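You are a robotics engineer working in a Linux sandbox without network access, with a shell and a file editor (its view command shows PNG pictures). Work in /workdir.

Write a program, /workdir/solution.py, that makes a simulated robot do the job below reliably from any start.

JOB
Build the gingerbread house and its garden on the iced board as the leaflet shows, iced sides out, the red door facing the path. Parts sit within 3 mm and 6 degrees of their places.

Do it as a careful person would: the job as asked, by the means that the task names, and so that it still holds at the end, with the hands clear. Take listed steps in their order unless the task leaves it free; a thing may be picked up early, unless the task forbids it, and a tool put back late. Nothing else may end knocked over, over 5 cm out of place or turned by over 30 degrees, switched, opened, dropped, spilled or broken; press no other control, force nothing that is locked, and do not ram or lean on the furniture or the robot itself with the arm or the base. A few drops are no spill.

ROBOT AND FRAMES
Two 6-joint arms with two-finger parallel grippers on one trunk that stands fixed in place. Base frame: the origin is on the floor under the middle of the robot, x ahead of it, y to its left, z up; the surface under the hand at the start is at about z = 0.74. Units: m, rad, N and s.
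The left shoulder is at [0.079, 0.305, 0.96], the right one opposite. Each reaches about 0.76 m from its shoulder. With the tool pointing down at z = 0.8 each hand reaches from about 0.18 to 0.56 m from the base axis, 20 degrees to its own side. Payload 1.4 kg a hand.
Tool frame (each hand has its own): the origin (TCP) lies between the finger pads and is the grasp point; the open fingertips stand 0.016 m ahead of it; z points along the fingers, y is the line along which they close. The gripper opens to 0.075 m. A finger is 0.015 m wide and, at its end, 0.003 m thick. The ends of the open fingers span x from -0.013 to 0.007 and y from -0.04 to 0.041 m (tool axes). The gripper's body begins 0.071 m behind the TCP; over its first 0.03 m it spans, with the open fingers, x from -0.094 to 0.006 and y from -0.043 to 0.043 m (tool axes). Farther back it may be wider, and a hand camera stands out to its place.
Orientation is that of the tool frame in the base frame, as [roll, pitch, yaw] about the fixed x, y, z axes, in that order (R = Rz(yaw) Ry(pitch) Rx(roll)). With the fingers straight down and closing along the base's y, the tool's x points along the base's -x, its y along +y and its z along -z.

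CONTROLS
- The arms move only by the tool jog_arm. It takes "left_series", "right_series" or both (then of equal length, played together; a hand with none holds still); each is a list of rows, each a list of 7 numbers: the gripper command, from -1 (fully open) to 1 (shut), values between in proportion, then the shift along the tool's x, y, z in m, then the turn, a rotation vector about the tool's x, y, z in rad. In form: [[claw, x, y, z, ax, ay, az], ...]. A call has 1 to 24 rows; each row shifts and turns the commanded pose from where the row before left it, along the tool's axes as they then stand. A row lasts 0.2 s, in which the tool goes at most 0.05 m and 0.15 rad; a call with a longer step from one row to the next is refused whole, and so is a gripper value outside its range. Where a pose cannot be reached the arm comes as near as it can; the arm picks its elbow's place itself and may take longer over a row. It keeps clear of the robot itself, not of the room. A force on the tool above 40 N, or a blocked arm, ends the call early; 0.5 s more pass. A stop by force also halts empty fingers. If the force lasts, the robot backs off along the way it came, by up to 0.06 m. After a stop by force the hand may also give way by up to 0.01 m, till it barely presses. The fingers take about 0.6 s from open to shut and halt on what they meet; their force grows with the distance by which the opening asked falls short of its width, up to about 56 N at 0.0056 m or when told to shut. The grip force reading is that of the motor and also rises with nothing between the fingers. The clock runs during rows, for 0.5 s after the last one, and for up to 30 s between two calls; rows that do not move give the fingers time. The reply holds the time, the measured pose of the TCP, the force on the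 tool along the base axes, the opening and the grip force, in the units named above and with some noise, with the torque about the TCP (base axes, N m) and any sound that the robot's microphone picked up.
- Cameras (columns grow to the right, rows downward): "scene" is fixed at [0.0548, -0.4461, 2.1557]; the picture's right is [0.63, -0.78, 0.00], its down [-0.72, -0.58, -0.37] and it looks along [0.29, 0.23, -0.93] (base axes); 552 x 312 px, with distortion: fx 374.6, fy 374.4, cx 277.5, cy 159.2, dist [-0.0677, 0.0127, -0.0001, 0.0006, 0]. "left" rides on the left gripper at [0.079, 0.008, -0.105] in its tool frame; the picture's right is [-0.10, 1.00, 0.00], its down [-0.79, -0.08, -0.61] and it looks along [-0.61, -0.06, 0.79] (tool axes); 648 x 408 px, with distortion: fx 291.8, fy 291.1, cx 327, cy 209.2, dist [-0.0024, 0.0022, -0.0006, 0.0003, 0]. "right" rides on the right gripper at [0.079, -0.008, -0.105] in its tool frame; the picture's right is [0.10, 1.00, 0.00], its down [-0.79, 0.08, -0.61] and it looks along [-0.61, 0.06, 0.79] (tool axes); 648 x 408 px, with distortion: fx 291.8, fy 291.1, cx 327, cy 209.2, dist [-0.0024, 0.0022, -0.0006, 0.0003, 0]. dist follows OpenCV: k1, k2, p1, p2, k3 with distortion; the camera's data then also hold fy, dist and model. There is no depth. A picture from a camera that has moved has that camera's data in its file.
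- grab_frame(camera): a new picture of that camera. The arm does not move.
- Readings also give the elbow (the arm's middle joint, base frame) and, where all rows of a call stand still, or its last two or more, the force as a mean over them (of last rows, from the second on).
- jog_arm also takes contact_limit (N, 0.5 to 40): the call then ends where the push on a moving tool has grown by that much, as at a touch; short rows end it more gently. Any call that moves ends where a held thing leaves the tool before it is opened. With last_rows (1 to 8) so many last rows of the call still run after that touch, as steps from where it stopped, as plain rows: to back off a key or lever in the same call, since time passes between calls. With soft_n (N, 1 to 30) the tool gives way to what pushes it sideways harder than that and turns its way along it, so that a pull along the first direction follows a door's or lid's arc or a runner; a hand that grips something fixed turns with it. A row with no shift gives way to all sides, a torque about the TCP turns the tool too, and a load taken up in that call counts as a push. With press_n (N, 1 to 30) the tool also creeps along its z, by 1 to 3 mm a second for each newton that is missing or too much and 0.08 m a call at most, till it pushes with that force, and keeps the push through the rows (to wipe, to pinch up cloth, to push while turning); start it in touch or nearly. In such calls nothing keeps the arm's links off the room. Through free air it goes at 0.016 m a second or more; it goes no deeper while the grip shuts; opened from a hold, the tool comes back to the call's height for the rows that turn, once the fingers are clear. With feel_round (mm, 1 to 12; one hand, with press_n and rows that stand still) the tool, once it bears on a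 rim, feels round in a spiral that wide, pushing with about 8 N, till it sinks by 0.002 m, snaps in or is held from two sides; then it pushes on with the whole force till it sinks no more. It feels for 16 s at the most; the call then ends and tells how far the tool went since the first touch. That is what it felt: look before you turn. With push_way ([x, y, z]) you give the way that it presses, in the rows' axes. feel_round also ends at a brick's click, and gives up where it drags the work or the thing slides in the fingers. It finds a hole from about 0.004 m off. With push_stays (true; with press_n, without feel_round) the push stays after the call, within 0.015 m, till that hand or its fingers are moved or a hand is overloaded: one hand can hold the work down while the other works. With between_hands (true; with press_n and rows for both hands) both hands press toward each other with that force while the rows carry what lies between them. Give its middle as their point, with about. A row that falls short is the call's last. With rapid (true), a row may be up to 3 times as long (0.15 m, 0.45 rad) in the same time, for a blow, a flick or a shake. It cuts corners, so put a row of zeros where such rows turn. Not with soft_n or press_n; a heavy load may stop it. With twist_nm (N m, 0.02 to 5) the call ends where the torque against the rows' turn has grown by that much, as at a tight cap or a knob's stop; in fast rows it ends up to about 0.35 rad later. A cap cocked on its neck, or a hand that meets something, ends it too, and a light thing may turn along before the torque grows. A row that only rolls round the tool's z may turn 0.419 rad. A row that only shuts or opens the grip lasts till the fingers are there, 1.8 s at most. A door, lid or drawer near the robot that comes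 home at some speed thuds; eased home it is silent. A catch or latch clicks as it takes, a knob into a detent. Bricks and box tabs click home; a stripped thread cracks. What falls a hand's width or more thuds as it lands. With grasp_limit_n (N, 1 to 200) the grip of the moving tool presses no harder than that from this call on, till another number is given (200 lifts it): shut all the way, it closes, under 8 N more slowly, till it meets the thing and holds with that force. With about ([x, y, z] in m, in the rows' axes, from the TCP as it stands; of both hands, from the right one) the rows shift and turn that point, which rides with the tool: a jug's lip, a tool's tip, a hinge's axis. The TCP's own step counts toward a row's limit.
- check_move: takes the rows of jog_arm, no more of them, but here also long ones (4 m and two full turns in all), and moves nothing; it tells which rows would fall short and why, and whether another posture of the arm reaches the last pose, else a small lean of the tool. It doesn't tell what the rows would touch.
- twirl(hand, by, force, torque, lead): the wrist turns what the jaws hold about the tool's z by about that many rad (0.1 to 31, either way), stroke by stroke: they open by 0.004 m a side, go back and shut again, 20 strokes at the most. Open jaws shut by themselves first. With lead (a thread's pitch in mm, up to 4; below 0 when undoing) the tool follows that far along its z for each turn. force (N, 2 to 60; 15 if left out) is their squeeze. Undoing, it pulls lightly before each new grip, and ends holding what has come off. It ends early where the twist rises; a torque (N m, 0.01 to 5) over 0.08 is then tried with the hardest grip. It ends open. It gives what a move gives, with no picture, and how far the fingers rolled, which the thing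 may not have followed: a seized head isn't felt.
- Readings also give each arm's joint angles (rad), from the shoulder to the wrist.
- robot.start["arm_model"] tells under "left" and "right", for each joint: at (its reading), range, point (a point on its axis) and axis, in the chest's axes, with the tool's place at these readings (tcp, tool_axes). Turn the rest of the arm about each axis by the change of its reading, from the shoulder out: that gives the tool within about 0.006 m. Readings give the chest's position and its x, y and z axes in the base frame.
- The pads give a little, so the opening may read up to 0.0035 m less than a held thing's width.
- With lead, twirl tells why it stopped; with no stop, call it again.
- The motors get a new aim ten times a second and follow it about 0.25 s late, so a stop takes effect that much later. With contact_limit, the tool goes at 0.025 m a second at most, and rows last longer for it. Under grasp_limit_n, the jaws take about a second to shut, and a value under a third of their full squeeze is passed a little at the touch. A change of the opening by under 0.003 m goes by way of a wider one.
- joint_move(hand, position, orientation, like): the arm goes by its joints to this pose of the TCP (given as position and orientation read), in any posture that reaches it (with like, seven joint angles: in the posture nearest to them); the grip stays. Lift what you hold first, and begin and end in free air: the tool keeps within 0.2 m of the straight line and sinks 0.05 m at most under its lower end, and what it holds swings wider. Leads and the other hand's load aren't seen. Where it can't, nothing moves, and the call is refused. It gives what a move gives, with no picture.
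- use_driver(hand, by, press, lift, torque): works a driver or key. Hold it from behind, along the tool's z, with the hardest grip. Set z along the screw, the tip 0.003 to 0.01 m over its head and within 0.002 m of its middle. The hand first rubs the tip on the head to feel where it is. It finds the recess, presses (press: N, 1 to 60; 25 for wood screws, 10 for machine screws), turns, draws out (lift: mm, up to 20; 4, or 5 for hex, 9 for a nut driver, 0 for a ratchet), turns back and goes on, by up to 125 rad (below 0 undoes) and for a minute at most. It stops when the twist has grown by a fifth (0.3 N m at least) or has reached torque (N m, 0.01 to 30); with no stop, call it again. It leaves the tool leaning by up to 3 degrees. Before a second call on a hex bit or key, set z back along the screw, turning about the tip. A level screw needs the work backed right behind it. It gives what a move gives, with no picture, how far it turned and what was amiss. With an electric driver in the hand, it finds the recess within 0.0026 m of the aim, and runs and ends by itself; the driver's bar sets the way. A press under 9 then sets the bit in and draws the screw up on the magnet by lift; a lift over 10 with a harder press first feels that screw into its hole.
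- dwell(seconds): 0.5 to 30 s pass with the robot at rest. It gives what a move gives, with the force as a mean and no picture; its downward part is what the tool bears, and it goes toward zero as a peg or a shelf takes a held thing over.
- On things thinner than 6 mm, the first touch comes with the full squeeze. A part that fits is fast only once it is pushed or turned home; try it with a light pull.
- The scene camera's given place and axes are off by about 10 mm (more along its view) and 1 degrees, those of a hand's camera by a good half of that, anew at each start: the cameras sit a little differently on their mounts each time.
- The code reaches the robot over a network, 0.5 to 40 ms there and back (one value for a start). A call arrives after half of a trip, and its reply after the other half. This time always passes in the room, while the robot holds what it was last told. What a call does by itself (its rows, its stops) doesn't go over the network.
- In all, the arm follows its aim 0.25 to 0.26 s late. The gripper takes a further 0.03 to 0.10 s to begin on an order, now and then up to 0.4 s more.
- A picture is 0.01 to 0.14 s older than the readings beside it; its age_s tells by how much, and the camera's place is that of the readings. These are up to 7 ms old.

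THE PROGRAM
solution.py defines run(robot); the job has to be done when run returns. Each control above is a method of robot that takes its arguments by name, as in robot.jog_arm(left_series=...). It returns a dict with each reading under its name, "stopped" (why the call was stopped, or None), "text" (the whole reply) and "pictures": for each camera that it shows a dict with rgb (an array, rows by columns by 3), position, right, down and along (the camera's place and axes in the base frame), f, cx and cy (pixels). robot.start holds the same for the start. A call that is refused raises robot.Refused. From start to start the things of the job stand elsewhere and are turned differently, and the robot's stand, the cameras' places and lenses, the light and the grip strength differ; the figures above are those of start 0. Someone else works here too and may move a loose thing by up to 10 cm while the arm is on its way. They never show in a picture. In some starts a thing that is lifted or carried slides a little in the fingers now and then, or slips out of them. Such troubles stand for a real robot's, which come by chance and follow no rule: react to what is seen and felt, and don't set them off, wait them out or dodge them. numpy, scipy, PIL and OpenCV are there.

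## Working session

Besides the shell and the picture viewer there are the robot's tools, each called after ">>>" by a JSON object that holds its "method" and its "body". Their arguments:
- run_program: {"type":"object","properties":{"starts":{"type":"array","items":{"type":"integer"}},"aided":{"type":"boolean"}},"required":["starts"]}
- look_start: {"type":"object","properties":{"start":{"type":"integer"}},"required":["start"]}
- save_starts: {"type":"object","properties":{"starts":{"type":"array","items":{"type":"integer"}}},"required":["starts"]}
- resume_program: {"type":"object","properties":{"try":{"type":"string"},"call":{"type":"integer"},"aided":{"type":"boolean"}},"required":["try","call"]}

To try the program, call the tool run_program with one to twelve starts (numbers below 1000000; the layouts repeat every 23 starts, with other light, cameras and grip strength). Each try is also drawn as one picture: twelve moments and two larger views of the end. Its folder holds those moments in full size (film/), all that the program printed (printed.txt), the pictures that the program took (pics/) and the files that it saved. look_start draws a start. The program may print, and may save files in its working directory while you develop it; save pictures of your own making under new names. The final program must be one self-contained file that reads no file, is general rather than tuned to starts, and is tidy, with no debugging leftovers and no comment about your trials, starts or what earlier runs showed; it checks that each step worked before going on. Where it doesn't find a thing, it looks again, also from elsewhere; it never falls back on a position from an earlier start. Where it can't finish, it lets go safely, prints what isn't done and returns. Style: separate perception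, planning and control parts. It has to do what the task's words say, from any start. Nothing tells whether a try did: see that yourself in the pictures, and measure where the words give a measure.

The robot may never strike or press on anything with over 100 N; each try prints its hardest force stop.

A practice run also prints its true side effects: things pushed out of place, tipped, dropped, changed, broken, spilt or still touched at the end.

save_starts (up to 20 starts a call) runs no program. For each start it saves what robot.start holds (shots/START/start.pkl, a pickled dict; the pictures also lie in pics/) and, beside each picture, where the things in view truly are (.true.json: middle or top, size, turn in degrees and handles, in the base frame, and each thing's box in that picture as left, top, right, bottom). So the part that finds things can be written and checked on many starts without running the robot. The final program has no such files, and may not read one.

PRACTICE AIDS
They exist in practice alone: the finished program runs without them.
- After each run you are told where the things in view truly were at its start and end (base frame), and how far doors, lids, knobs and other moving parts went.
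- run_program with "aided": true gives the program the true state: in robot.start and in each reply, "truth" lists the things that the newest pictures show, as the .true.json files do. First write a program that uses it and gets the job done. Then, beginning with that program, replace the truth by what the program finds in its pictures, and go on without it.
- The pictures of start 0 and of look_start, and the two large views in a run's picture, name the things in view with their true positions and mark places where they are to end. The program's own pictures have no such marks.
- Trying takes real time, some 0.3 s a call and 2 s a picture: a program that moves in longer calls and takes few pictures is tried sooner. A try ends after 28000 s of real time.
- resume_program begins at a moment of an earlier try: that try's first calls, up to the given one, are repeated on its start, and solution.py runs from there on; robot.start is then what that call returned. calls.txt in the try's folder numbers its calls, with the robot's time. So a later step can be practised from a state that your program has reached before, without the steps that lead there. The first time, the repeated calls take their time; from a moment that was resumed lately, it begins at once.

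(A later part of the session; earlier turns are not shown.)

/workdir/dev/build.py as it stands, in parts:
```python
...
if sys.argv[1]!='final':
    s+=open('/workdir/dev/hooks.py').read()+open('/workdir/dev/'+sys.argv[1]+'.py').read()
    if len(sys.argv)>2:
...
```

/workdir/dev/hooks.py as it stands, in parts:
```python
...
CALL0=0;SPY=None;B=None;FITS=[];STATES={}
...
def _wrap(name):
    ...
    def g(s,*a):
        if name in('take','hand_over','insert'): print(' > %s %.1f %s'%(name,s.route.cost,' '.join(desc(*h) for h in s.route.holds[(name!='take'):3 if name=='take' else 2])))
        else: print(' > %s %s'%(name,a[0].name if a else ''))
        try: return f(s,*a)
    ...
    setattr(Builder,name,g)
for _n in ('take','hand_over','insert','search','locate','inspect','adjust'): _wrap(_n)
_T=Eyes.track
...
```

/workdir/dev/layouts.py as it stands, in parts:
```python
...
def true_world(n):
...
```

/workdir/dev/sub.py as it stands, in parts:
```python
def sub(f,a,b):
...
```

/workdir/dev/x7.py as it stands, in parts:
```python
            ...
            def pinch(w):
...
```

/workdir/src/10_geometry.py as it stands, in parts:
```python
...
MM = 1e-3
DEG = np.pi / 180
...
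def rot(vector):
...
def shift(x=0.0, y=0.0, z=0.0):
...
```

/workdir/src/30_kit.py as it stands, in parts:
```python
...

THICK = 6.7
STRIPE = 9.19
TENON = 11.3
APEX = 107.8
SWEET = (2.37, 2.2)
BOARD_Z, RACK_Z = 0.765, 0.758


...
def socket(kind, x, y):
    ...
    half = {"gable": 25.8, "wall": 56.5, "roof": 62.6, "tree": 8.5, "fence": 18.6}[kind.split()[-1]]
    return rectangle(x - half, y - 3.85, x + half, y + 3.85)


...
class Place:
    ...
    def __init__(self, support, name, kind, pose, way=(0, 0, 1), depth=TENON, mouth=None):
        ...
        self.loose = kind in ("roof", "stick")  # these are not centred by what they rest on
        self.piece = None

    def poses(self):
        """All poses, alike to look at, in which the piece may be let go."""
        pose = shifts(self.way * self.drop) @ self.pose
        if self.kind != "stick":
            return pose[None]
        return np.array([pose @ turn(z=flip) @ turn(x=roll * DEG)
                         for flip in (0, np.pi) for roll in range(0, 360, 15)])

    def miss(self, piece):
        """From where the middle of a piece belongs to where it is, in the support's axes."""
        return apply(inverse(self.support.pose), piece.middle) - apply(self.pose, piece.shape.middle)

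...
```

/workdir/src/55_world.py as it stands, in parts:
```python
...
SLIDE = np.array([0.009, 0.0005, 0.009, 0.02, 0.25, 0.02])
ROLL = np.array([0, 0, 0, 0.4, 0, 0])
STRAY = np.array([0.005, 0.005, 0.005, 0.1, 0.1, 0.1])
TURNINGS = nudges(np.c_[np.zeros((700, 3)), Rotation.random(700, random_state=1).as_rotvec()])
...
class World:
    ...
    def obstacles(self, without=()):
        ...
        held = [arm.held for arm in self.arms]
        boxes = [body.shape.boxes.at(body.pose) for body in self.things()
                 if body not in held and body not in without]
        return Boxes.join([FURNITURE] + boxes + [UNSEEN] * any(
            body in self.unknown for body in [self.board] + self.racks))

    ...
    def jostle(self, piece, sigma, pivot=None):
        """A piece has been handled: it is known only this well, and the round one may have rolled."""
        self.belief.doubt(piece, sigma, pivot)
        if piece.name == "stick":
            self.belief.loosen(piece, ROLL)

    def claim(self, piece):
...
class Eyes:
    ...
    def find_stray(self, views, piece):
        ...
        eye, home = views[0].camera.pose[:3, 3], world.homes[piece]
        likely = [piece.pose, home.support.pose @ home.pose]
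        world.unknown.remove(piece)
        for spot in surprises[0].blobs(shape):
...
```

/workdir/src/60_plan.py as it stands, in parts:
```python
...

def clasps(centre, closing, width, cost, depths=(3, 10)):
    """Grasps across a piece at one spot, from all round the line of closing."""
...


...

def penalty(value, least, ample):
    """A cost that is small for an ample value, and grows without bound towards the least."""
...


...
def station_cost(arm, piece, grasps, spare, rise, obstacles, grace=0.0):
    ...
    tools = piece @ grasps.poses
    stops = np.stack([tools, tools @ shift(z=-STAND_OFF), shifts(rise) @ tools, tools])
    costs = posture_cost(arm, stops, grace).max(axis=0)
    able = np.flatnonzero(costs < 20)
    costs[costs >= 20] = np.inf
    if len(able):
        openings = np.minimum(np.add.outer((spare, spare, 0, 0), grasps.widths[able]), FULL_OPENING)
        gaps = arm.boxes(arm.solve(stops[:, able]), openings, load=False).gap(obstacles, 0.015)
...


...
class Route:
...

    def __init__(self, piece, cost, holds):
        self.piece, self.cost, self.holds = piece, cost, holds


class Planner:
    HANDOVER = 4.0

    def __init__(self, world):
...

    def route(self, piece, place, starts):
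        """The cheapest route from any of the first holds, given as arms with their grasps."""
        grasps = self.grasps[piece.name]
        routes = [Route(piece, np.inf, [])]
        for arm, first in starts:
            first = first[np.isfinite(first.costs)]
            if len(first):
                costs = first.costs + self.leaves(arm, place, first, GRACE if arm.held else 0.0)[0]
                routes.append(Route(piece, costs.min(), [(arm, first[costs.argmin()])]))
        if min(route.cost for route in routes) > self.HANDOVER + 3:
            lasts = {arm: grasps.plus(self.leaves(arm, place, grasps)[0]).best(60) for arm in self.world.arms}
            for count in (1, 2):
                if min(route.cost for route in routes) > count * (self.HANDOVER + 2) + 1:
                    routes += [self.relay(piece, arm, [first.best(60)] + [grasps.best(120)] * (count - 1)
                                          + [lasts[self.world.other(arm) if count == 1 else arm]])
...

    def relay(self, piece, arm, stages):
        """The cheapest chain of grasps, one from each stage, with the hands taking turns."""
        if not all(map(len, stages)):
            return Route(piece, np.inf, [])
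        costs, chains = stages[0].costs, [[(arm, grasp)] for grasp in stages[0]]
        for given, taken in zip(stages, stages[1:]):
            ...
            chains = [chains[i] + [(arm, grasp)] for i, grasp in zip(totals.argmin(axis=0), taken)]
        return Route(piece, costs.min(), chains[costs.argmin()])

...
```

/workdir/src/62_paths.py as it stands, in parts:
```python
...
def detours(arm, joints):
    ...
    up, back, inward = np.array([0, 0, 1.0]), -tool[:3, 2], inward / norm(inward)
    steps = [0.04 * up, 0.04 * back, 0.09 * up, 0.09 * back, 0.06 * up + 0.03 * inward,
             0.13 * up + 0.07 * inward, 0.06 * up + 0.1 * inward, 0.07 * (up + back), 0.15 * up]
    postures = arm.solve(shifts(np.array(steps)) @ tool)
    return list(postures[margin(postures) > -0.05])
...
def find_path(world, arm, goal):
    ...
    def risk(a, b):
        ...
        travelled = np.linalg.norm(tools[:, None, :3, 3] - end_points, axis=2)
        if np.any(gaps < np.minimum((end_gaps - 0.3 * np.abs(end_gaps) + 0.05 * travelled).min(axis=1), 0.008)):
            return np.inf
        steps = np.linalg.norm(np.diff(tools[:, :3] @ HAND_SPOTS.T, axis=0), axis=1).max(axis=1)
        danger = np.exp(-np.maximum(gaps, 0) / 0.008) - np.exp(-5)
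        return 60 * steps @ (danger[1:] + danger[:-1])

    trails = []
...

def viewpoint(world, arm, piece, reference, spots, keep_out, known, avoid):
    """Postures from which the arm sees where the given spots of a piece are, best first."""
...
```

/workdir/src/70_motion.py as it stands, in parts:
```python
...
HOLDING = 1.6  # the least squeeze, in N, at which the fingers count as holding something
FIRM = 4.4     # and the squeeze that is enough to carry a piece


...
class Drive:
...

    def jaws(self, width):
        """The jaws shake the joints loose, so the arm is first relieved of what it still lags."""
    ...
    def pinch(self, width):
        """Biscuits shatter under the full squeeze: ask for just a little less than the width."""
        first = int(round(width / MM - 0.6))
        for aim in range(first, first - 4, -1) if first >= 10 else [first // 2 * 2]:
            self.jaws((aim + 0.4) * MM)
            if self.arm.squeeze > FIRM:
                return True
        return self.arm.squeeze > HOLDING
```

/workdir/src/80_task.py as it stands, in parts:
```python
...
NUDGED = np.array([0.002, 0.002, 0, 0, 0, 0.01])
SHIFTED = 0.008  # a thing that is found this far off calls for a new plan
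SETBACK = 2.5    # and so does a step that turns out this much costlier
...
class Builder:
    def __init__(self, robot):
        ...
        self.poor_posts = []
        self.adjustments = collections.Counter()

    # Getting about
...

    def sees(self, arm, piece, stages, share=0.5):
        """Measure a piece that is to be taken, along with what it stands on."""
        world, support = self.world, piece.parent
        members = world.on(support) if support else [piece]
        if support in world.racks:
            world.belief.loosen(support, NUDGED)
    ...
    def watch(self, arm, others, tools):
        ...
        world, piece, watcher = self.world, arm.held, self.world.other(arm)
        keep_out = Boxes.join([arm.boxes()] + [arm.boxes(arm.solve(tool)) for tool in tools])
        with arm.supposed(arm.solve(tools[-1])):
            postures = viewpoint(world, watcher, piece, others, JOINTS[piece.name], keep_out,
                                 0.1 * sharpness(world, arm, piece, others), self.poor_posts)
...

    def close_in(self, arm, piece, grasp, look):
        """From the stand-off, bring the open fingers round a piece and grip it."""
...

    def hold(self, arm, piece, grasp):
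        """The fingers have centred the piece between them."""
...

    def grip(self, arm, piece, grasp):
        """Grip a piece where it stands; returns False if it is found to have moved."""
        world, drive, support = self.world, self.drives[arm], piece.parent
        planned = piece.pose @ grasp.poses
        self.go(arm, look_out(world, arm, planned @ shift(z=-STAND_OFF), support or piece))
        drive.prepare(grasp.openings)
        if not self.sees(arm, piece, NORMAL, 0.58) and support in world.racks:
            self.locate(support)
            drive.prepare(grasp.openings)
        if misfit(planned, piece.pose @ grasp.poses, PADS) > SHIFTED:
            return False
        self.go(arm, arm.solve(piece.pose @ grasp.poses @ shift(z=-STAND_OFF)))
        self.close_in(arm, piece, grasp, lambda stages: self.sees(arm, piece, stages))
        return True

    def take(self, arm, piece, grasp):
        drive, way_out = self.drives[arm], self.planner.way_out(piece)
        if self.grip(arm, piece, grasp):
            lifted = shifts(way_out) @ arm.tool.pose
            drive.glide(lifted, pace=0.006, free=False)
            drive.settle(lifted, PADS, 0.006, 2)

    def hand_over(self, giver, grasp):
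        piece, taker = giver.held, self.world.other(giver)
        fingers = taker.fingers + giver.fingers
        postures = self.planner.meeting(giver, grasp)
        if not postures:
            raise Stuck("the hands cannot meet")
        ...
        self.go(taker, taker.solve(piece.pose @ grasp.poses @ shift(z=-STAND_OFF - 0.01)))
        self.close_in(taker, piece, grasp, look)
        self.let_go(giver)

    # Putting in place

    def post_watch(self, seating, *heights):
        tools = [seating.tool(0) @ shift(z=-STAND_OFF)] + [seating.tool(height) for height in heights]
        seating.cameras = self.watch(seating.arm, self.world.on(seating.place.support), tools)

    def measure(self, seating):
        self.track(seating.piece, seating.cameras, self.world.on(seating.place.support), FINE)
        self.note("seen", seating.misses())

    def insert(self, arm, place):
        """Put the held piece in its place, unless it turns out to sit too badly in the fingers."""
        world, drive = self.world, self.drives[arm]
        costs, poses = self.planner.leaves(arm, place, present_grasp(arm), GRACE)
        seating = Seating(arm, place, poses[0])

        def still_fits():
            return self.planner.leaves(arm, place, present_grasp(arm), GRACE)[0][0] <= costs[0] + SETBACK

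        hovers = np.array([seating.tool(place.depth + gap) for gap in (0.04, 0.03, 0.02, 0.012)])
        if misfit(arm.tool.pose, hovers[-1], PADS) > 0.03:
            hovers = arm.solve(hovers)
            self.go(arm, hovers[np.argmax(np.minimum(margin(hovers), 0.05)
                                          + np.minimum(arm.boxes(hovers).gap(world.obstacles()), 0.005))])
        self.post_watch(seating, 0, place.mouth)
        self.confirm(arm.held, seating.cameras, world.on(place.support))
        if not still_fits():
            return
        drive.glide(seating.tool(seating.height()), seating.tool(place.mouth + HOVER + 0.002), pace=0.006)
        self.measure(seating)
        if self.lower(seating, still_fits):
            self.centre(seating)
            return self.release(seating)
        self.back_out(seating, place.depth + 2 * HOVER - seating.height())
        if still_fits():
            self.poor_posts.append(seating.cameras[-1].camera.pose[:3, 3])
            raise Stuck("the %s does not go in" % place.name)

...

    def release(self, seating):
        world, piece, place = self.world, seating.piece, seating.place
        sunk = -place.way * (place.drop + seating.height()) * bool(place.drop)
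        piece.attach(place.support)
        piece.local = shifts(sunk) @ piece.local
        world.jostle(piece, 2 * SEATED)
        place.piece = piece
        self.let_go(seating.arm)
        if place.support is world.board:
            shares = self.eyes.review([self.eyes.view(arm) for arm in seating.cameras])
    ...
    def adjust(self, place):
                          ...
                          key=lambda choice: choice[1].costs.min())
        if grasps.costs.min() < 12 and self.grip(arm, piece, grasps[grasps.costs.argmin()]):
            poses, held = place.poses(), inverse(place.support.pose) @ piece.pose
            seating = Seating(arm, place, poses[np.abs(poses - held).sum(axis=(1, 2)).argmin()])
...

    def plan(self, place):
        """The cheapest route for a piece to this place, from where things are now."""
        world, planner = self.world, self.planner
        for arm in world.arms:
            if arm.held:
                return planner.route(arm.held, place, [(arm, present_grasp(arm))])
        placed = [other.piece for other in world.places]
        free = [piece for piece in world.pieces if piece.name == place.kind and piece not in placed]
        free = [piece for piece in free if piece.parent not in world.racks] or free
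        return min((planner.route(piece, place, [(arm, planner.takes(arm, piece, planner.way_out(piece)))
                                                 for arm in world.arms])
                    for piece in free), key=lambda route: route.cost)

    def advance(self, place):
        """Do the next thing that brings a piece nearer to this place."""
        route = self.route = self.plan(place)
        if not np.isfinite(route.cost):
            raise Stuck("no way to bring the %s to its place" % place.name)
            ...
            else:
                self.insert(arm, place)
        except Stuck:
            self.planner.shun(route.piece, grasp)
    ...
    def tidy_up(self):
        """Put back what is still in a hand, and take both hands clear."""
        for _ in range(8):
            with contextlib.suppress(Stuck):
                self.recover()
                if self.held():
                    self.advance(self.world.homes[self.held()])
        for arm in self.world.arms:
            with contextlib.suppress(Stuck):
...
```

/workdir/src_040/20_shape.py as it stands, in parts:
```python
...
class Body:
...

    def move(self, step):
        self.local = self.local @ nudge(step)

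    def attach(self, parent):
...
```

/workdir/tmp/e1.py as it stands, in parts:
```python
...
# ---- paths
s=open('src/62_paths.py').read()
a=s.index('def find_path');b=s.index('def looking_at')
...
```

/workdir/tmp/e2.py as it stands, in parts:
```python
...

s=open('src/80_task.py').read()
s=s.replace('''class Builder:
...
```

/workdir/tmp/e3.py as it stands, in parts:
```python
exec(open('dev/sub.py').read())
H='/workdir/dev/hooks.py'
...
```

View /workdir/runs/041_start44/film.png

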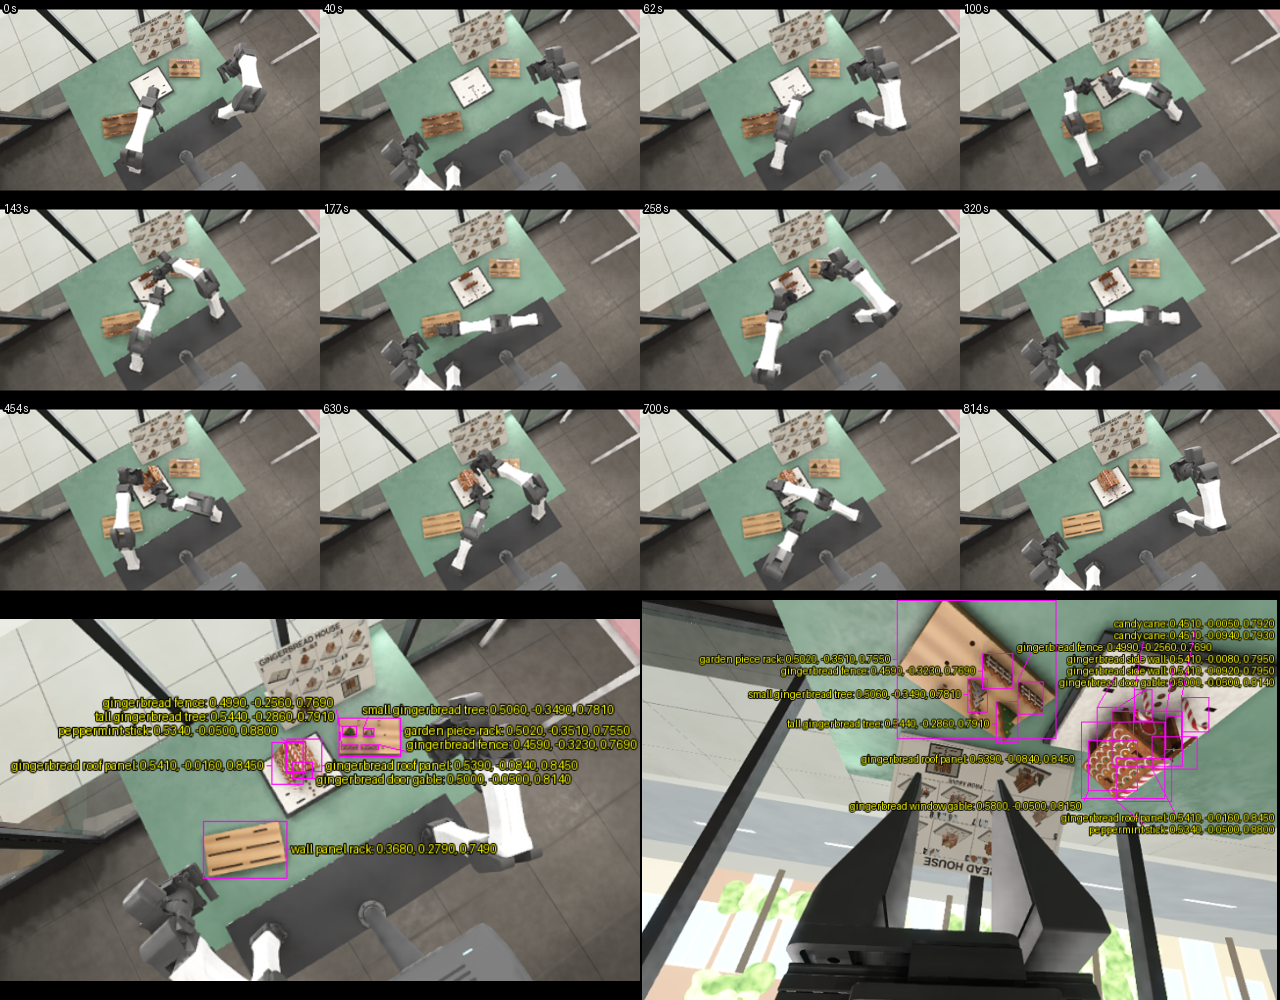

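```bash
cd /workdir; cp -r src tmp/src_041; cat > tmp/ed1.py <<'E'
exec(open('dev/sub.py').read())
# kit
sub('30','''THICK = 6.7
''','''THICK = 6.7
SLOT = 7.7
''')
sub('30','''rectangle(x - half, y - 3.85, x + half, y + 3.85)''','''rectangle(x - half, y - SLOT / 2, x + half, y + SLOT / 2)''')
sub('30','''        self.piece = None

    def poses(self):''','''        self.piece = None
        self.upright = self

    def leaning(self, lean):
        """This place, with the piece wedged in the mouth of its slot and leaning towards the robot."""
        sunk, foot = (SLOT - THICK * np.cos(lean)) / np.sin(lean), shifts(self.pose[:3, 3])
        pose = (foot @ at(0, 0.3 - SLOT / 2) @ turn(x=lean) @ at(0, THICK / 2, TENON - sunk)
                @ inverse(foot) @ self.pose)
        place = Place(self.support, self.name, self.kind, pose, pose[:3, 2], sunk + 1)
        place.upright = self
        return place

    def poses(self):''')
sub('20','''    def move(self, step):
        self.local = self.local @ nudge(step)
''','''    def boxes(self):
        return self.shape.boxes.at(self.pose)

    @contextlib.contextmanager
    def supposed(self, pose):
        """For a while, the body counts as being at this pose."""
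        before = self.local
        self.put(pose)
        try:
            yield
        finally:
            self.local = before

    def move(self, step):
        self.local = self.local @ nudge(step)
''')
# world
sub('55','''ROLL = np.array([0, 0, 0, 0.4, 0, 0])
''','''ROLLS = {"stick": np.array([0, 0, 0, 0.4, 0, 0]), "cane": np.array([0, 0, 0, 0, 0, 0.12])}
''')
sub('55','''        boxes = [body.shape.boxes.at(body.pose) for body in self.things()
                 if body not in held and body not in without]
''','''        boxes = [body.boxes() for body in self.things() if body not in held and body not in without]
''')
sub('55','''and the round one may have rolled."""
        self.belief.doubt(piece, sigma, pivot)
        if piece.name == "stick":
            self.belief.loosen(piece, ROLL)
''','''and a round one may have rolled."""
        self.belief.doubt(piece, sigma, pivot)
        self.belief.loosen(piece, ROLLS.get(piece.name, np.zeros(6)))
''')
sub('55','''        likely = [piece.pose, home.support.pose @ home.pose]
''','''        likely = [piece.pose, home.support.pose @ home.pose] + [
            world.board.pose @ place.leaning(LEAN).pose for place in world.places
            if place.kind == piece.name and "gable" in place.kind]
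''')
sub('30','''SWEET = (2.37, 2.2)
''','''SWEET = (2.37, 2.2)
LEAN = 12 * DEG
''')
# plan
s=open('src/60_plan.py').read()
a,b=s.index('def clasps'),s.index('def penalty')
s=s[:a]+'''def clasps(centre, closing, width, cost, depths):
    """Grasps across a rod at one spot, from all round the line of closing."""
    closing = np.array(closing, float)
    first = np.cross(closing, (0, 1, 0) if abs(closing[1]) < 0.99 else (1, 0, 0))
    grasps = []
    for angle, depth in itertools.product(np.arange(0, 360, 15) * DEG, depths):
        along = rot(angle * closing) @ first / norm(first)
        grasps += both_ways(centre + depth * along, closing, along, width, cost + 2.5 / depth)
    return grasps


def grasp_set(kind):
    """Biscuits are taken only by their faces; across their edges they break."""
    shape, grasps = SHAPES[kind], []
    if kind == "cane":
        for z, angle in itertools.product((12, 26, 40), np.arange(0, 180, 22.5) * DEG):
            grasps += clasps((0, 0, z), (np.sin(angle), np.cos(angle), 0), 7.7, 1.0, (9,))
        grasps += clasps((6, 0, 58), (0, 1, 0), 7.7, 0, (12,))
    elif kind == "stick":
        for x, angle in itertools.product((-36, -18, 0, 18, 36), np.arange(0, 180, 15) * DEG):
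            grasps += clasps((x, 0, 0), (0, np.cos(angle), np.sin(angle)), 10.8, (x / 36) ** 2, (3, 5.5))
    grasps = Grasps(*zip(*grasps or pinches(shape)))
    return grasps[hand_boxes(grasps.poses, grasps.openings).gap(shape.boxes) > 0.0015]


def edge_pushes():
    """Tool poses, in a rack's frame, with both fingertips before its near side."""
    return Grasps(*zip(*[
        push for y, pitch in itertools.product((-88, -94), np.array((15, 22, 30)) * DEG) for push in both_ways(
            np.array([0, y, -9.0]), np.array([1.0, 0, 0]), np.array([0, np.sin(pitch), -np.cos(pitch)]), 46, 1 - pitch)]))


def until_touch(tool, opening, way, boxes):
    """The tool pose, shifted along a way, at which the fingers come up against these boxes."""
    tools = shifts(np.outer(np.arange(0, 0.03, 0.0005), way)) @ tool
    clear = finger_boxes(tools, opening).gap(boxes) > 0
    return tools[np.argmax(clear[:-1] & ~clear[1:])]


'''+s[b:]
open('src/60_plan.py','w').write(s)
sub('60','''    stops = np.stack([tools, tools @ shift(z=-STAND_OFF), shifts(rise) @ tools, tools])
    costs = posture_cost(arm, stops, grace).max(axis=0)
''','''    above = rise * (1 + 0.025 / max(norm(rise), 0.001))
    stops = np.stack([tools, tools @ shift(z=-STAND_OFF), shifts(rise) @ tools, tools, shifts(above) @ tools])
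    costs = posture_cost(arm, stops[:3], grace).max(axis=0)
''')
sub('60','''np.add.outer((spare, spare, 0, 0), grasps.widths[able])''','''np.add.outer((spare, spare, 0, 0, 0), grasps.widths[able])''')
sub('60','''    def __init__(self, piece, cost, holds):
        self.piece, self.cost, self.holds = piece, cost, holds


class Planner:
    HANDOVER = 4.0
''','''    def __init__(self, piece, place, cost=np.inf, holds=()):
        self.piece, self.place, self.cost, self.holds = piece, place, cost, holds


class Planner:
    HANDOVER = 4.0
    LEANING = 2.5
''')
sub('60','''    def route(self, piece, place, starts):
        """The cheapest route from any of the first holds, given as arms with their grasps."""
        grasps = self.grasps[piece.name]
        routes = [Route(piece, np.inf, [])]
''','''    def route(self, piece, place, starts):
        """The cheapest route; a gable that the hand cannot hold upright over its place goes in leaning."""
        route = self.direct_route(piece, place, starts)
        if "gable" in place.kind and place.support is self.world.board and route.cost > self.LEANING:
            leaning = self.direct_route(piece, place.leaning(LEAN), starts)
            if leaning.cost + self.LEANING < route.cost:
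                return leaning
        return route

    def direct_route(self, piece, place, starts):
        """The cheapest route from any of the first holds, given as arms with their grasps."""
        grasps = self.grasps[piece.name]
        routes = [Route(piece, place)]
''')
sub('60','''Route(piece, costs.min(), [(arm, first[costs.argmin()])])''','''Route(piece, place, costs.min(), [(arm, first[costs.argmin()])])''')
sub('60','''[self.relay(piece, arm, [first.best(60)]''','''[self.relay(piece, place, arm, [first.best(60)]''')
sub('60','''    def relay(self, piece, arm, stages):''','''    def relay(self, piece, place, arm, stages):''')
sub('60','''            return Route(piece, np.inf, [])
''','''            return Route(piece, place)
''')
sub('60','''Route(piece, costs.min(), chains[costs.argmin()])''','''Route(piece, place, costs.min(), chains[costs.argmin()])''')
s=open('src/60_plan.py').read()
s+='''
    def reach_cost(self, piece):
        return min(self.takes(arm, piece, self.way_out(piece)).costs.min() for arm in self.world.arms)

    def nearer_pose(self, rack):
        """Where a rack is best drawn to for its pieces to be within reach; None if it had better stay."""
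        world = self.world
        others = Boxes.join([body.boxes() for body in world.things() if not body.rides_on(rack)])

        def cost(pose):
            with rack.supposed(pose):
                return sum(min(self.reach_cost(piece), 8) for piece in world.on(rack)[1:])

        best, least, room = None, cost(rack.pose) - 0.5, rack.boxes().gap(others, 0.025)
        for distance, aside in itertools.product((0.03, 0.05, 0.07, 0.09, 0.11), (-0.35, 0, 0.35)):
            pose = rack.pose @ shift(aside * distance, -distance)
            if rack.shape.boxes.at(pose).gap(others) >= room and cost(pose) + 12 * distance < least:
                best, least = pose, cost(pose) + 12 * distance
        return best

    def shove(self, rack, goal):
        """The hand and the tool pose, in the rack's frame, that slide it to a goal.

        It is pushed by its near side, and drawn by open fingers low round one of its biscuits."""
        world, move = self.world, offset(rack.pose, goal)[:3]
        options = [(edge_pushes(), [])] if move[1] > 0 else []
        for piece in world.on(rack)[1:] if move[1] < 0 else ():
            grasps = self.grasps[piece.name]
            poses = piece.local @ grasps.poses
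            tips = poses[:, :3] @ (0, 0, 0.0145, 1)
            costs = tips[:, 2] / 0.02 + np.abs(np.cross(tips, move)[:, 2]) / norm(move) / 0.02
            options += [(Grasps(poses, grasps.widths, costs), [piece])] * bool(piece.shape.loops)
        choices = []
        for arm, (holds, between_fingers) in itertools.product(world.arms, options):
            for pose in (rack.pose, goal):
                with rack.supposed(pose):
                    holds = holds.plus(station_cost(arm, pose, holds, SPARE, np.zeros(3),
                                                    world.obstacles(between_fingers)))
            choices.append((holds.costs.min(), arm, holds[holds.costs.argmin()]))
        return min(choices, key=lambda choice: choice[0], default=(np.inf, None, None))
'''
open('src/60_plan.py','w').write(s)
# paths
sub('62','''    steps = [0.04 * up, 0.04 * back, 0.09 * up, 0.09 * back, 0.06 * up + 0.03 * inward,
             0.13 * up + 0.07 * inward, 0.06 * up + 0.1 * inward, 0.07 * (up + back), 0.15 * up]
''','''    aside = np.cross(up, inward)
    steps = [0.04 * up, 0.04 * back, 0.09 * up, 0.09 * back, 0.06 * up + 0.03 * inward,
             0.13 * up + 0.07 * inward, 0.06 * up + 0.1 * inward, 0.07 * (up + back), 0.15 * up,
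             0.07 * up + 0.04 * (inward + aside), 0.07 * up + 0.04 * (inward - aside)]
''')
sub('62','''        if np.any(gaps < np.minimum((end_gaps - 0.3 * np.abs(end_gaps) + 0.05 * travelled).min(axis=1), 0.008)):
            return np.inf
''','''        wanted = np.minimum((end_gaps - 0.3 * np.abs(end_gaps) + 0.05 * travelled).min(axis=1), 0.008)
        if np.any(gaps < np.minimum(wanted, 0.003)):
            return np.inf
''')
sub('62','''        return 60 * steps @ (danger[1:] + danger[:-1])
''','''        return 60 * steps @ (danger[1:] + danger[:-1]) + 20 * np.any(gaps < wanted)
''')
s=open('src/62_paths.py').read()
s+='''

def righting(arm, place, lean, tilt):
    """The tool pose, tilted further back, at which the near finger holds a piece at this lean in its slot."""
    support, tip = place.support.pose, arm.tool.pose @ (0, 0, 0.0145, 1)
    tool = frame(tip[:3], rot(tilt * support[:3, 0])) @ shifts(-tip[:3]) @ arm.tool.pose
    piece = support @ (place.leaning(lean) if lean else place).pose
    return until_touch(tool, arm.opening, support[:3, 1], SHAPES[place.kind].boxes.at(piece))
'''
open('src/62_paths.py','w').write(s)
# motion
sub('70','''FIRM = 4.4     # and the squeeze that is enough to carry a piece
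''','')
sub('70','''        first = int(round(width / MM - 0.6))
        for aim in range(first, first - 4, -1) if first >= 10 else [first // 2 * 2]:
            self.jaws((aim + 0.4) * MM)
            if self.arm.squeeze > FIRM:
                return True
        return self.arm.squeeze > HOLDING
''','''        self.jaws((width / MM // 2 * 2 + 0.4) * MM)
        return self.arm.squeeze > HOLDING

    def push(self, goal):
        """Glide against a light load, in steps too short to press hard; returns the share of the way made."""
        start = self.arm.tool.pose
        move, done, stalls = offset(start, goal), 0.0, 0
        length = norm(move[:3])
        while done < length - 0.003 and stalls < 3:
            self.glide(start @ nudge(move * min(done + 0.014, length + 0.003) / length), pace=0.005, free=False)
            before, done = done, offset(start, self.arm.tool.pose)[:3] @ move[:3] / length
            stalls += done < before + 0.002
        return done / length
''')
# task
sub('80','''        world, support = self.world, piece.parent
        members = world.on(support) if support else [piece]
''','''        world, support = self.world, piece.parent or piece
        members = world.on(support)
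''')
sub('80','''    def sees(self, arm, piece, stages, share=0.5):
        """Measure a piece that is to be taken, along with what it stands on."""
        world, support = self.world, piece.parent or piece
''','''    def sees(self, arm, body, stages, share=0.5):
        """Measure a thing that is to be handled, along with what it stands on and what else stands there."""
        world, support = self.world, body.parent or body
''')
sub('80','''JOINTS[piece.name], keep_out,''','''spots, keep_out,''')
sub('80','''        keep_out = Boxes.join([arm.boxes()] + [arm.boxes(arm.solve(tool)) for tool in tools])
''','''        keep_out = Boxes.join([arm.boxes()] + [arm.boxes(arm.solve(tool)) for tool in tools])
        spots = np.r_[JOINTS[piece.name], [HOOK] * (piece.name == "cane")].reshape(-1, 3)
''')
s=open('src/80_task.py').read()
a,b=s.index('    def close_in'),s.index('    def hold(')
s=s[:a]+'''    def close_in(self, arm, body, grasp, look):
        """From the stand-off, bring the open fingers round a thing."""
        drive = self.drives[arm]
        if not look(NORMAL):
            raise Stuck("the %s hand does not see the %s" % (arm.name, body.name))
        drive.settle(body.pose @ grasp.poses @ shift(z=-STAND_OFF), PADS, 0.002, 2)
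        drive.glide(body.pose @ grasp.poses @ shift(z=-0.003))
        if not look(FINE) or drive.settle(body.pose @ grasp.poses, PADS, 0.0012, 5) > 0.004:
            drive.draw_back()
            raise Stuck("the %s hand does not get round the %s" % (arm.name, body.name))

    def reach_for(self, arm, body, grasp):
        """Bring the open fingers round a thing where it stands; returns False if it is found to have moved."""
        world, drive, support = self.world, self.drives[arm], body.parent or body
        planned = body.pose @ grasp.poses
        self.go(arm, look_out(world, arm, planned @ shift(z=-STAND_OFF), support))
        drive.prepare(grasp.openings)
        if not self.sees(arm, body, NORMAL, 0.58) and support in world.racks:
            self.locate(support)
            drive.prepare(grasp.openings)
        if misfit(planned, body.pose @ grasp.poses, PADS) > SHIFTED:
            return False
        self.go(arm, arm.solve(body.pose @ grasp.poses @ shift(z=-STAND_OFF)))
        self.close_in(arm, body, grasp, lambda stages: self.sees(arm, body, stages))
        return True

'''+s[b:]
a,b=s.index('    def hold('),s.index('    def hand_over(')
s=s[:a]+'''    def grip(self, arm, piece, grasp):
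        """Close the fingers, which centres the piece between them."""
        drive = self.drives[arm]
        if not drive.pinch(grasp.widths):
            drive.jaws(grasp.openings)
            self.world.jostle(piece, IN_HAND, arm.tool.pose)
            drive.draw_back()
            raise Stuck("the %s hand missed the %s" % (arm.name, piece.name))
        aside = offset(grasp.poses, inverse(piece.pose) @ arm.tool.pose) * (1, 0, 1, 0, 1, 0)
        piece.parent, piece.local = arm.tool, inverse(grasp.poses @ nudge(aside))
        arm.held, arm.width = piece, float(grasp.widths)
        self.world.jostle(piece, IN_HAND, arm.tool.pose)

    def let_go(self, arm):
        drive, arm.held = self.drives[arm], None
        drive.jaws(opening_to_leave(self.world, arm))
        drive.draw_back()

    def take(self, arm, piece, grasp):
        drive, way_out = self.drives[arm], self.planner.way_out(piece)
        if self.reach_for(arm, piece, grasp):
            self.grip(arm, piece, grasp)
            lifted = shifts(way_out) @ arm.tool.pose
            drive.glide(lifted, pace=0.006, free=False)
            drive.settle(lifted, PADS, 0.006, 2)

'''+s[b:]
open('src/80_task.py','w').write(s)
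sub('70','''    def jaws(self, width):''','''    def draw_back(self):
        self.glide(self.arm.tool.pose @ shift(z=-STAND_OFF), pace=0.008, free=False)

    def jaws(self, width):''')
sub('80','''        self.close_in(taker, piece, grasp, look)
        self.let_go(giver)
''','''        self.close_in(taker, piece, grasp, look)
        self.grip(taker, piece, grasp)
        self.let_go(giver)

    # Sliding the racks

    def shove(self, rack, goal):
        """Slide a rack over the table with open fingers, and note where it belongs."""
        world, (cost, arm, hold) = self.world, self.planner.shove(rack, goal)
        self.attempts[rack] += 1
        if not np.isfinite(cost):
            raise Stuck("no way to slide the %s" % rack.name)
        move = offset(rack.pose, goal)
        if not self.reach_for(arm, rack, hold):
            return
        drive, start = self.drives[arm], rack.pose
        touch = until_touch(start @ hold.poses, arm.opening, np.sign(move[1]) * start[:3, 1],
                            Boxes.join([body.boxes() for body in world.on(rack)]))
        drive.glide(touch, pace=0.004)
        rack.move(move * drive.push(start @ nudge(move) @ inverse(start) @ touch))
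        world.belief.loosen(rack, SHOVED)
        drive.glide(rack.pose @ hold.poses, pace=0.004, free=False)
        drive.draw_back()
        self.locate(rack)
        self.origins[rack] = inverse(rack.pose) @ start @ self.origins[rack]

    def draw_near(self, pieces):
        """Draw a rack nearer if none of these pieces is within easy reach; tell whether it was tried."""
        rack = pieces[0].parent
        if rack in self.world.racks and self.attempts[rack] < 3 and min(map(self.planner.reach_cost, pieces)) > 1.5:
            goal = self.planner.nearer_pose(rack)
            if goal is not None:
                self.shove(rack, goal)
                return True
        return False

    def displaced(self, rack):
        move = offset(np.eye(4), self.origins[rack])
        return norm(move[:3]) > 0.025 or norm(move[3:]) > 15 * DEG
''')
sub('80','''        self.adjustments = collections.Counter()
''','''        self.attempts = collections.Counter()
        self.origins = {rack: np.eye(4) for rack in self.world.racks}  # where it stood, in its own frame
''')
s=open('src/80_task.py').read().replace('self.adjustments','self.attempts');open('src/80_task.py','w').write(s)
sub('80','''SHIFTED = 0.008 ''','''SHOVED = np.array([0.012, 0.012, 0, 0, 0, 0.12])
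HOOK = np.array([0.02, 0, 0.052])
SHIFTED = 0.008 ''')
sub('80','''spots = np.r_[JOINTS[piece.name], [HOOK] * (piece.name == "cane")].reshape(-1, 3)''','''spots = np.array([*JOINTS[piece.name]] + [HOOK] * (piece.name == "cane"))''')
sub('80','''and self.grip(arm, piece, grasps[grasps.costs.argmin()]):
''','''and self.reach_for(arm, piece, grasp):
            self.grip(arm, piece, grasp)
''')
sub('80','''        if grasps.costs.min() < 12 and''','''        grasp = grasps[grasps.costs.argmin()]
        if grasp.costs < 12 and''')
sub('80','''        world, piece, place = self.world, seating.piece, seating.place
        sunk = -place.way * (place.drop + seating.height()) * bool(place.drop)
        piece.attach(place.support)
        piece.local = shifts(sunk) @ piece.local
        world.jostle(piece, 2 * SEATED)
        place.piece = piece
        self.let_go(seating.arm)
''','''        world, piece, place = self.world, seating.piece, seating.place.upright
        sunk = -place.way * (place.drop + seating.height()) * bool(place.drop)
        piece.attach(place.support)
        piece.local = shifts(sunk) @ piece.local if place is seating.place else place.pose
        world.jostle(piece, 2 * SEATED)
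        place.piece, seating.arm.held = piece, None
        if place is not seating.place:
            self.stand_up(seating.arm, place)
        self.let_go(seating.arm)
''')
sub('80','''    def release(self, seating):''','''    def stand_up(self, arm, place):
        """Push a leaning piece upright between open fingers, so that it drops into its slot."""
        drive = self.drives[arm]
        for opening, lean, tilt in ((0.015, 6 * DEG, 2 * DEG), (0.027, 0, 7 * DEG)):
            drive.jaws(opening)
            goal = righting(arm, place, lean, tilt)
            drive.glide(goal, pace=0.003, free=False)
            drive.settle(goal, PADS[:1], 0.0012, 3)

    def release(self, seating):''')
a='''    def plan(self, place):
        """The cheapest route for a piece to this place, from where things are now."""
        world, planner = self.world, self.planner
        for arm in world.arms:
            if arm.held:
                return planner.route(arm.held, place, [(arm, present_grasp(arm))])
        placed = [other.piece for other in world.places]
        free = [piece for piece in world.pieces if piece.name == place.kind and piece not in placed]
        free = [piece for piece in free if piece.parent not in world.racks] or free
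'''
sub('80',a,'''    def free_pieces(self, place):
        """The pieces that could fill a place; strays come first."""
        world = self.world
        placed = [other.piece for other in world.places]
        free = [piece for piece in world.pieces if piece.name == place.kind and piece not in placed]
        return [piece for piece in free if piece.parent not in world.racks] or free

    def plan(self, place):
        """The cheapest route for a piece to this place, from where things are now."""
        world, planner = self.world, self.planner
        for arm in world.arms:
            if arm.held:
                return planner.route(arm.held, place, [(arm, present_grasp(arm))])
''')
sub('80','''                    for piece in free), key=lambda route: route.cost)''','''                    for piece in self.free_pieces(place)), key=lambda route: route.cost)''')
sub('80','''        route = self.route = self.plan(place)
''','''        if not self.held() and self.draw_near(self.free_pieces(place)):
            return
        route = self.route = self.plan(place)
''')
sub('80','''                self.insert(arm, place)
''','''                self.insert(arm, route.place)
''')
sub('80','''        """Put back what is still in a hand, and take both hands clear."""
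        for _ in range(8):
            with contextlib.suppress(Stuck):
                self.recover()
                if self.held():
                    self.advance(self.world.homes[self.held()])
''','''        """Put back what is still in a hand and the racks that were drawn near, and take both hands clear."""
        for _ in range(8):
            with contextlib.suppress(Stuck):
                self.recover()
                if self.held():
                    self.advance(self.world.homes[self.held()])
                for rack in self.world.racks:
                    if not self.held() and self.displaced(rack):
                        self.shove(rack, rack.pose @ self.origins[rack])
''')
sub('80','''            hovers = arm.solve(hovers)
            self.go(arm, hovers[np.argmax(np.minimum(margin(hovers), 0.05)
                                          + np.minimum(arm.boxes(hovers).gap(world.obstacles()), 0.005))])
''','''            hovers = arm.solve(hovers)
            merits = np.minimum(margin(hovers), 0.05) + np.minimum(arm.boxes(hovers).gap(world.obstacles()), 0.005)
            self.go(arm, hovers[merits.argmax()])
''')
sub('dev/hooks.py',"""for _n in ('take','hand_over','insert','search','locate','inspect','adjust'): _wrap(_n)""","""for _n in ('take','hand_over','insert','search','locate','inspect','adjust','shove','stand_up'): _wrap(_n)""")
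sub('dev/hooks.py',"""print(' > %s %.1f %s'%(name,s.route.cost,""","""print(' > %s%s %.1f %s'%(name,' LEAN'*(s.route.place is not s.route.place.upright),s.route.cost,""")
sub('dev/hooks.py',"""else: print(' > %s %s'%(name,a[0].name if a else ''))""","""else: print(' > %d %s %s'%(SPY.n+CALL0,name,a[0].name if a else ''),np.round(offset(a[0].pose,a[1])*1e3) if name=='shove' else '')""")
E
python3 tmp/ed1.py && python3 dev/build.py x1
cat > tmp/k8.py <<'E'
exec(open('/workdir/dev/lib.py').read());exec(open('/workdir/dev/layouts.py').read())
PL=None
for n in map(int,sys.argv[1:]):
    W=true_world(n)
    if PL is None: PL=Planner(W)
    PL.world=W;line=[];t=time.time();back={}
    for pl in W.places:
        P=[p for p in W.pieces if p.name==pl.kind and p.parent is not W.board]
        if min(map(PL.reach_cost,P))>1.5:
            rack=P[0].parent;g=PL.nearer_pose(rack)
            if g is not None:
                c,a,h=PL.shove(rack,g);print('   tow',pl.name,rack.name,np.round(offset(rack.pose,g)[:2]*1e3),'%.1f'%c,a.name,np.round(h.poses[:3]@(0,0,.0145,1)*1e3),np.round(h.poses[:3,2],1));back.setdefault(rack,rack.pose);rack.local=g
        R=min((PL.route(p,pl,[(a,PL.takes(a,p,PL.way_out(p))) for a in W.arms]) for p in P),key=lambda r:r.cost);p=R.piece
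        line.append('%4.1f:%-7s'%(R.cost,''.join(a.name[0] for a,g in R.holds)+'/'*(R.place is not pl)));p.parent=W.board;p.local=pl.pose
    for rack,g in back.items():
        c,a,h=PL.shove(rack,g);print('   back %.1f'%c,a.name,np.round(h.poses[:3]@(0,0,.0145,1)*1e3),np.round(h.poses[:3,2],1))
    print('%2d'%n,W.board.pose[:2,3],*[l[:9] for l in line],'%.0fs'%(time.time()-t),flush=True)
E
(timeout 560 python3 tmp/k8.py 0 1 2 3 4 5 6 7 8 9 10 11 > tmp/k8a.txt 2>&1 & timeout 560 python3 tmp/k8.py 12 13 14 15 16 17 18 19 20 21 22 > tmp/k8b.txt 2>&1; wait); cat tmp/k8a.txt tmp/k8b.txt
```

```text
2976 lines
   tow front gable panel rack [-18. -50.] 1.2 left [-23. -54.  10.] [-0.3  0.  -1. ]
   back 1.3 left [  0. -94.  -9.] [ 0.   0.3 -1. ]
 0 [ 0.505 -0.15 ] 11.4:rlr   6.5:lr/   6.5:r    12.8:lr    1.1:r     7.3:lr    2.2:r     1.6:r     0.7:r     0.4:r     0.2:r     1.6:r     1.5:r    22s
   tow back gable panel rack [  0. -90.] 1.9 left [ 15. -54.  16.] [ 0.  0. -1.]
   back 1.3 left [  0. -94.  -9.] [ 0.   0.3 -1. ]
 1 [ 0.555 -0.05 ]  8.7:lr/   1.0:l    12.4:lr   11.7:l     6.0:lr    7.4:lr    4.8:r    13.6:rlr  10.8:rlr   1.4:r     0.8:r     2.5:r     1.7:r    20s
 2 [ 0.505 -0.1  ]  9.9:lr    0.6:l     8.9:lr   12.5:lr    5.8:lr    5.9:l     2.7:r     2.8:r     2.9:r     0.5:r     0.3:r     1.7:r     1.6:r    7s
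   tow ridge garden rack [-17. -50.] 1.1 right [-17. -52.  16.] [ 0.3  0.  -1. ]
   back 1.3 right [  0. -94.  -9.] [ 0.   0.3 -1. ]
 3 [0.555 0.   ]  0.9:l/    9.7:lrl   7.0:l    12.6:lr    2.0:r     7.1:lr   12.2:rl   13.6:rlr  11.0:rlr   0.8:l     0.7:r     2.3:l     1.9:r    34s
   tow front gable panel rack [-24. -70.] 1.2 left [-20. -54.  17.] [ 0.3  0.  -1. ]
   back 1.3 left [  0. -94.  -9.] [ 0.   0.3 -1. ]
 4 [ 0.505 -0.15 ] 11.9:rlr   1.1:l/    2.9:r    12.8:lr    1.0:r     4.8:l     2.2:r     2.7:r     2.7:r     6.4:l     0.3:r     2.5:r     1.6:r    16s
   tow ridge garden rack [ 11. -30.] 0.9 right [ 20. -52.   9.] [ 0.  0. -1.]
   back 1.3 right [  0. -94.  -9.] [ 0.   0.3 -1. ]
 5 [0.505 0.   ] 10.5:lrl   0.6:l     4.6:l     7.0:l     5.8:lr    9.4:lr    4.4:r    13.6:rlr   1.5:r     0.8:r     0.5:r     2.1:r     1.7:r    20s
   tow back gable panel rack [-25. -70.] 1.2 left [-20. -54.  17.] [ 0.3  0.  -1. ]
   back 1.3 left [  0. -94.  -9.] [ 0.   0.3 -1. ]
 6 [0.505 0.   ]  8.4:lr    0.6:l     3.2:l     7.0:l     6.0:lr    7.7:lr    4.1:r    13.6:rlr   1.0:r     0.8:r     0.5:r     2.1:r     1.7:r    14s
 7 [0.555 0.05 ]  0.6:l/    9.7:lrl   3.3:l    12.6:lr    2.1:l     6.9:lr    9.5:rl   13.6:rlr  10.7:rlr   0.2:l     0.8:r     2.0:l     2.6:r    23s
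 8 [0.505 0.   ]  1.1:l/    1.0:l     2.9:l     7.1:l     6.7:lr    7.7:lr    4.1:r    13.6:rlr   2.2:r     0.8:l     0.5:r     2.1:l     1.9:r    8s
   tow back gable panel rack [ -39. -110.] 1.3 left [-22. -54.  16.] [ 0.  0. -1.]
   back 1.3 left [  0. -94.  -9.] [ 0.   0.3 -1. ]
 9 [0.505 0.   ]  1.9:l/    1.0:l     2.9:l     7.0:l     6.7:lr    7.6:lr    4.1:r    13.6:rlr  11.0:rlr   1.0:r     0.5:r     2.1:l     2.0:r    16s
   tow back gable panel rack [ -0. -90.] 1.9 left [-15. -54.  16.] [ 0.  0. -1.]
   back 1.3 left [  0. -94.  -9.] [ 0.   0.3 -1. ]
10 [ 0.505 -0.05 ]  1.1:l/    2.5:l/    7.2:l    12.6:lr    2.1:r     7.4:lr    3.8:r    13.6:rlr   0.8:r     0.7:r     0.3:r     2.1:l     1.6:r    22s
11 [0.505 0.05 ]  0.8:l/    1.5:l/    2.8:l     3.4:l     1.3:l     7.0:lr    9.2:rl   13.6:rlr  10.8:rlr   3.5:l     0.7:r     2.1:l     1.8:r    23s
   tow ridge garden rack [ 18. -50.] 1.0 right [ 20. -52.   9.] [ 0.  0. -1.]
   back 1.3 right [  0. -94.  -9.] [ 0.   0.3 -1. ]
12 [ 0.505 -0.05 ]  2.4:l/    0.6:l     3.7:r    13.1:lr    2.2:r     7.3:lr    4.1:r    13.6:rlr   3.6:r     0.7:r     0.4:r     2.2:r     1.7:r    19s
13 [ 0.505 -0.05 ] 10.1:lrl   0.5:l     9.3:lr   11.3:l     5.6:lr    7.5:lr    3.8:r    13.6:rlr   1.0:r     0.7:r     0.3:r     2.2:r     1.7:r    11s
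14 [ 0.505 -0.05 ]  1.7:l/    2.8:l     3.4:r    12.8:lr    1.0:r     7.3:lr    3.9:r    13.6:rlr   0.8:r     0.6:l     0.3:r     2.1:l     1.6:r    8s
15 [ 0.505 -0.05 ]  2.3:l/    0.8:l     5.3:r    13.0:lr    1.7:r     7.4:lr    3.8:r    13.6:rlr   1.1:r     0.7:r     0.4:r     2.2:r     1.7:r    9s
16 [ 0.555 -0.15 ]  7.8:lr/   1.3:r     3.1:r    12.8:lr    0.7:r     7.3:lr    3.8:r     3.3:r    10.7:rlr   0.9:r     0.7:r     1.8:r     1.7:r    7s
   tow ridge garden rack [ 17. -50.] 1.0 right [ 20. -52.   9.] [ 0.  0. -1.]
   back 1.3 right [  0. -94.  -9.] [ 0.   0.3 -1. ]
17 [ 0.555 -0.1  ] 11.2:lrl/  1.4:l    12.2:lr   15.2:l     5.7:lr   11.5:lrl   4.1:r    13.6:rlr   0.8:r     0.7:r     0.3:r     2.1:r     1.6:r    15s
18 [ 0.505 -0.05 ] 12.0:lrl   0.4:l     9.3:lr   11.3:l     5.6:lr    9.4:lr    3.9:r    13.6:rlr   0.8:r     0.7:r     0.4:r     2.1:r     1.7:r    11s
   tow ridge garden rack [-10. -30.] 1.1 right [-17. -52.  16.] [ 0.3  0.  -1. ]
   back 1.3 right [  0. -94.  -9.] [ 0.   0.3 -1. ]
19 [ 0.555 -0.05 ]  4.3:l/    3.0:l/    7.2:r    12.7:lr    1.0:r     7.3:lr    4.5:r    13.6:rlr   1.3:r     1.1:r     0.4:r     2.2:r     1.6:r    17s
   tow front gable panel rack [-25. -70.] 1.2 left [-23. -54.  10.] [-0.3  0.  -1. ]
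   back 1.3 left [  0. -94.  -9.] [ 0.   0.3 -1. ]
20 [ 0.505 -0.1  ] 11.0:rlr   8.3:lr    7.3:r    12.8:lr    2.0:r     7.3:lr    2.7:r     2.7:r     1.1:r     0.6:r     0.3:r     1.8:r     1.6:r    20s
21 [ 0.505 -0.05 ]  2.0:l     1.4:r     3.4:r    12.7:lr    0.7:r     7.4:lr    3.8:r    13.6:rlr   0.7:r     0.7:r     0.5:r     2.1:r     1.7:r    7s
   tow ridge garden rack [ 10. -30.] 0.9 right [ 20. -52.   9.] [ 0.  0. -1.]
   back 1.3 right [  0. -94.  -9.] [ 0.   0.3 -1. ]
22 [ 0.505 -0.1  ]  9.2:lr    0.7:l     3.3:r    13.2:lr    2.3:r     5.6:l     2.8:r     2.7:r     0.7:r     0.5:r     0.3:r     1.8:r     1.6:r    10s
```

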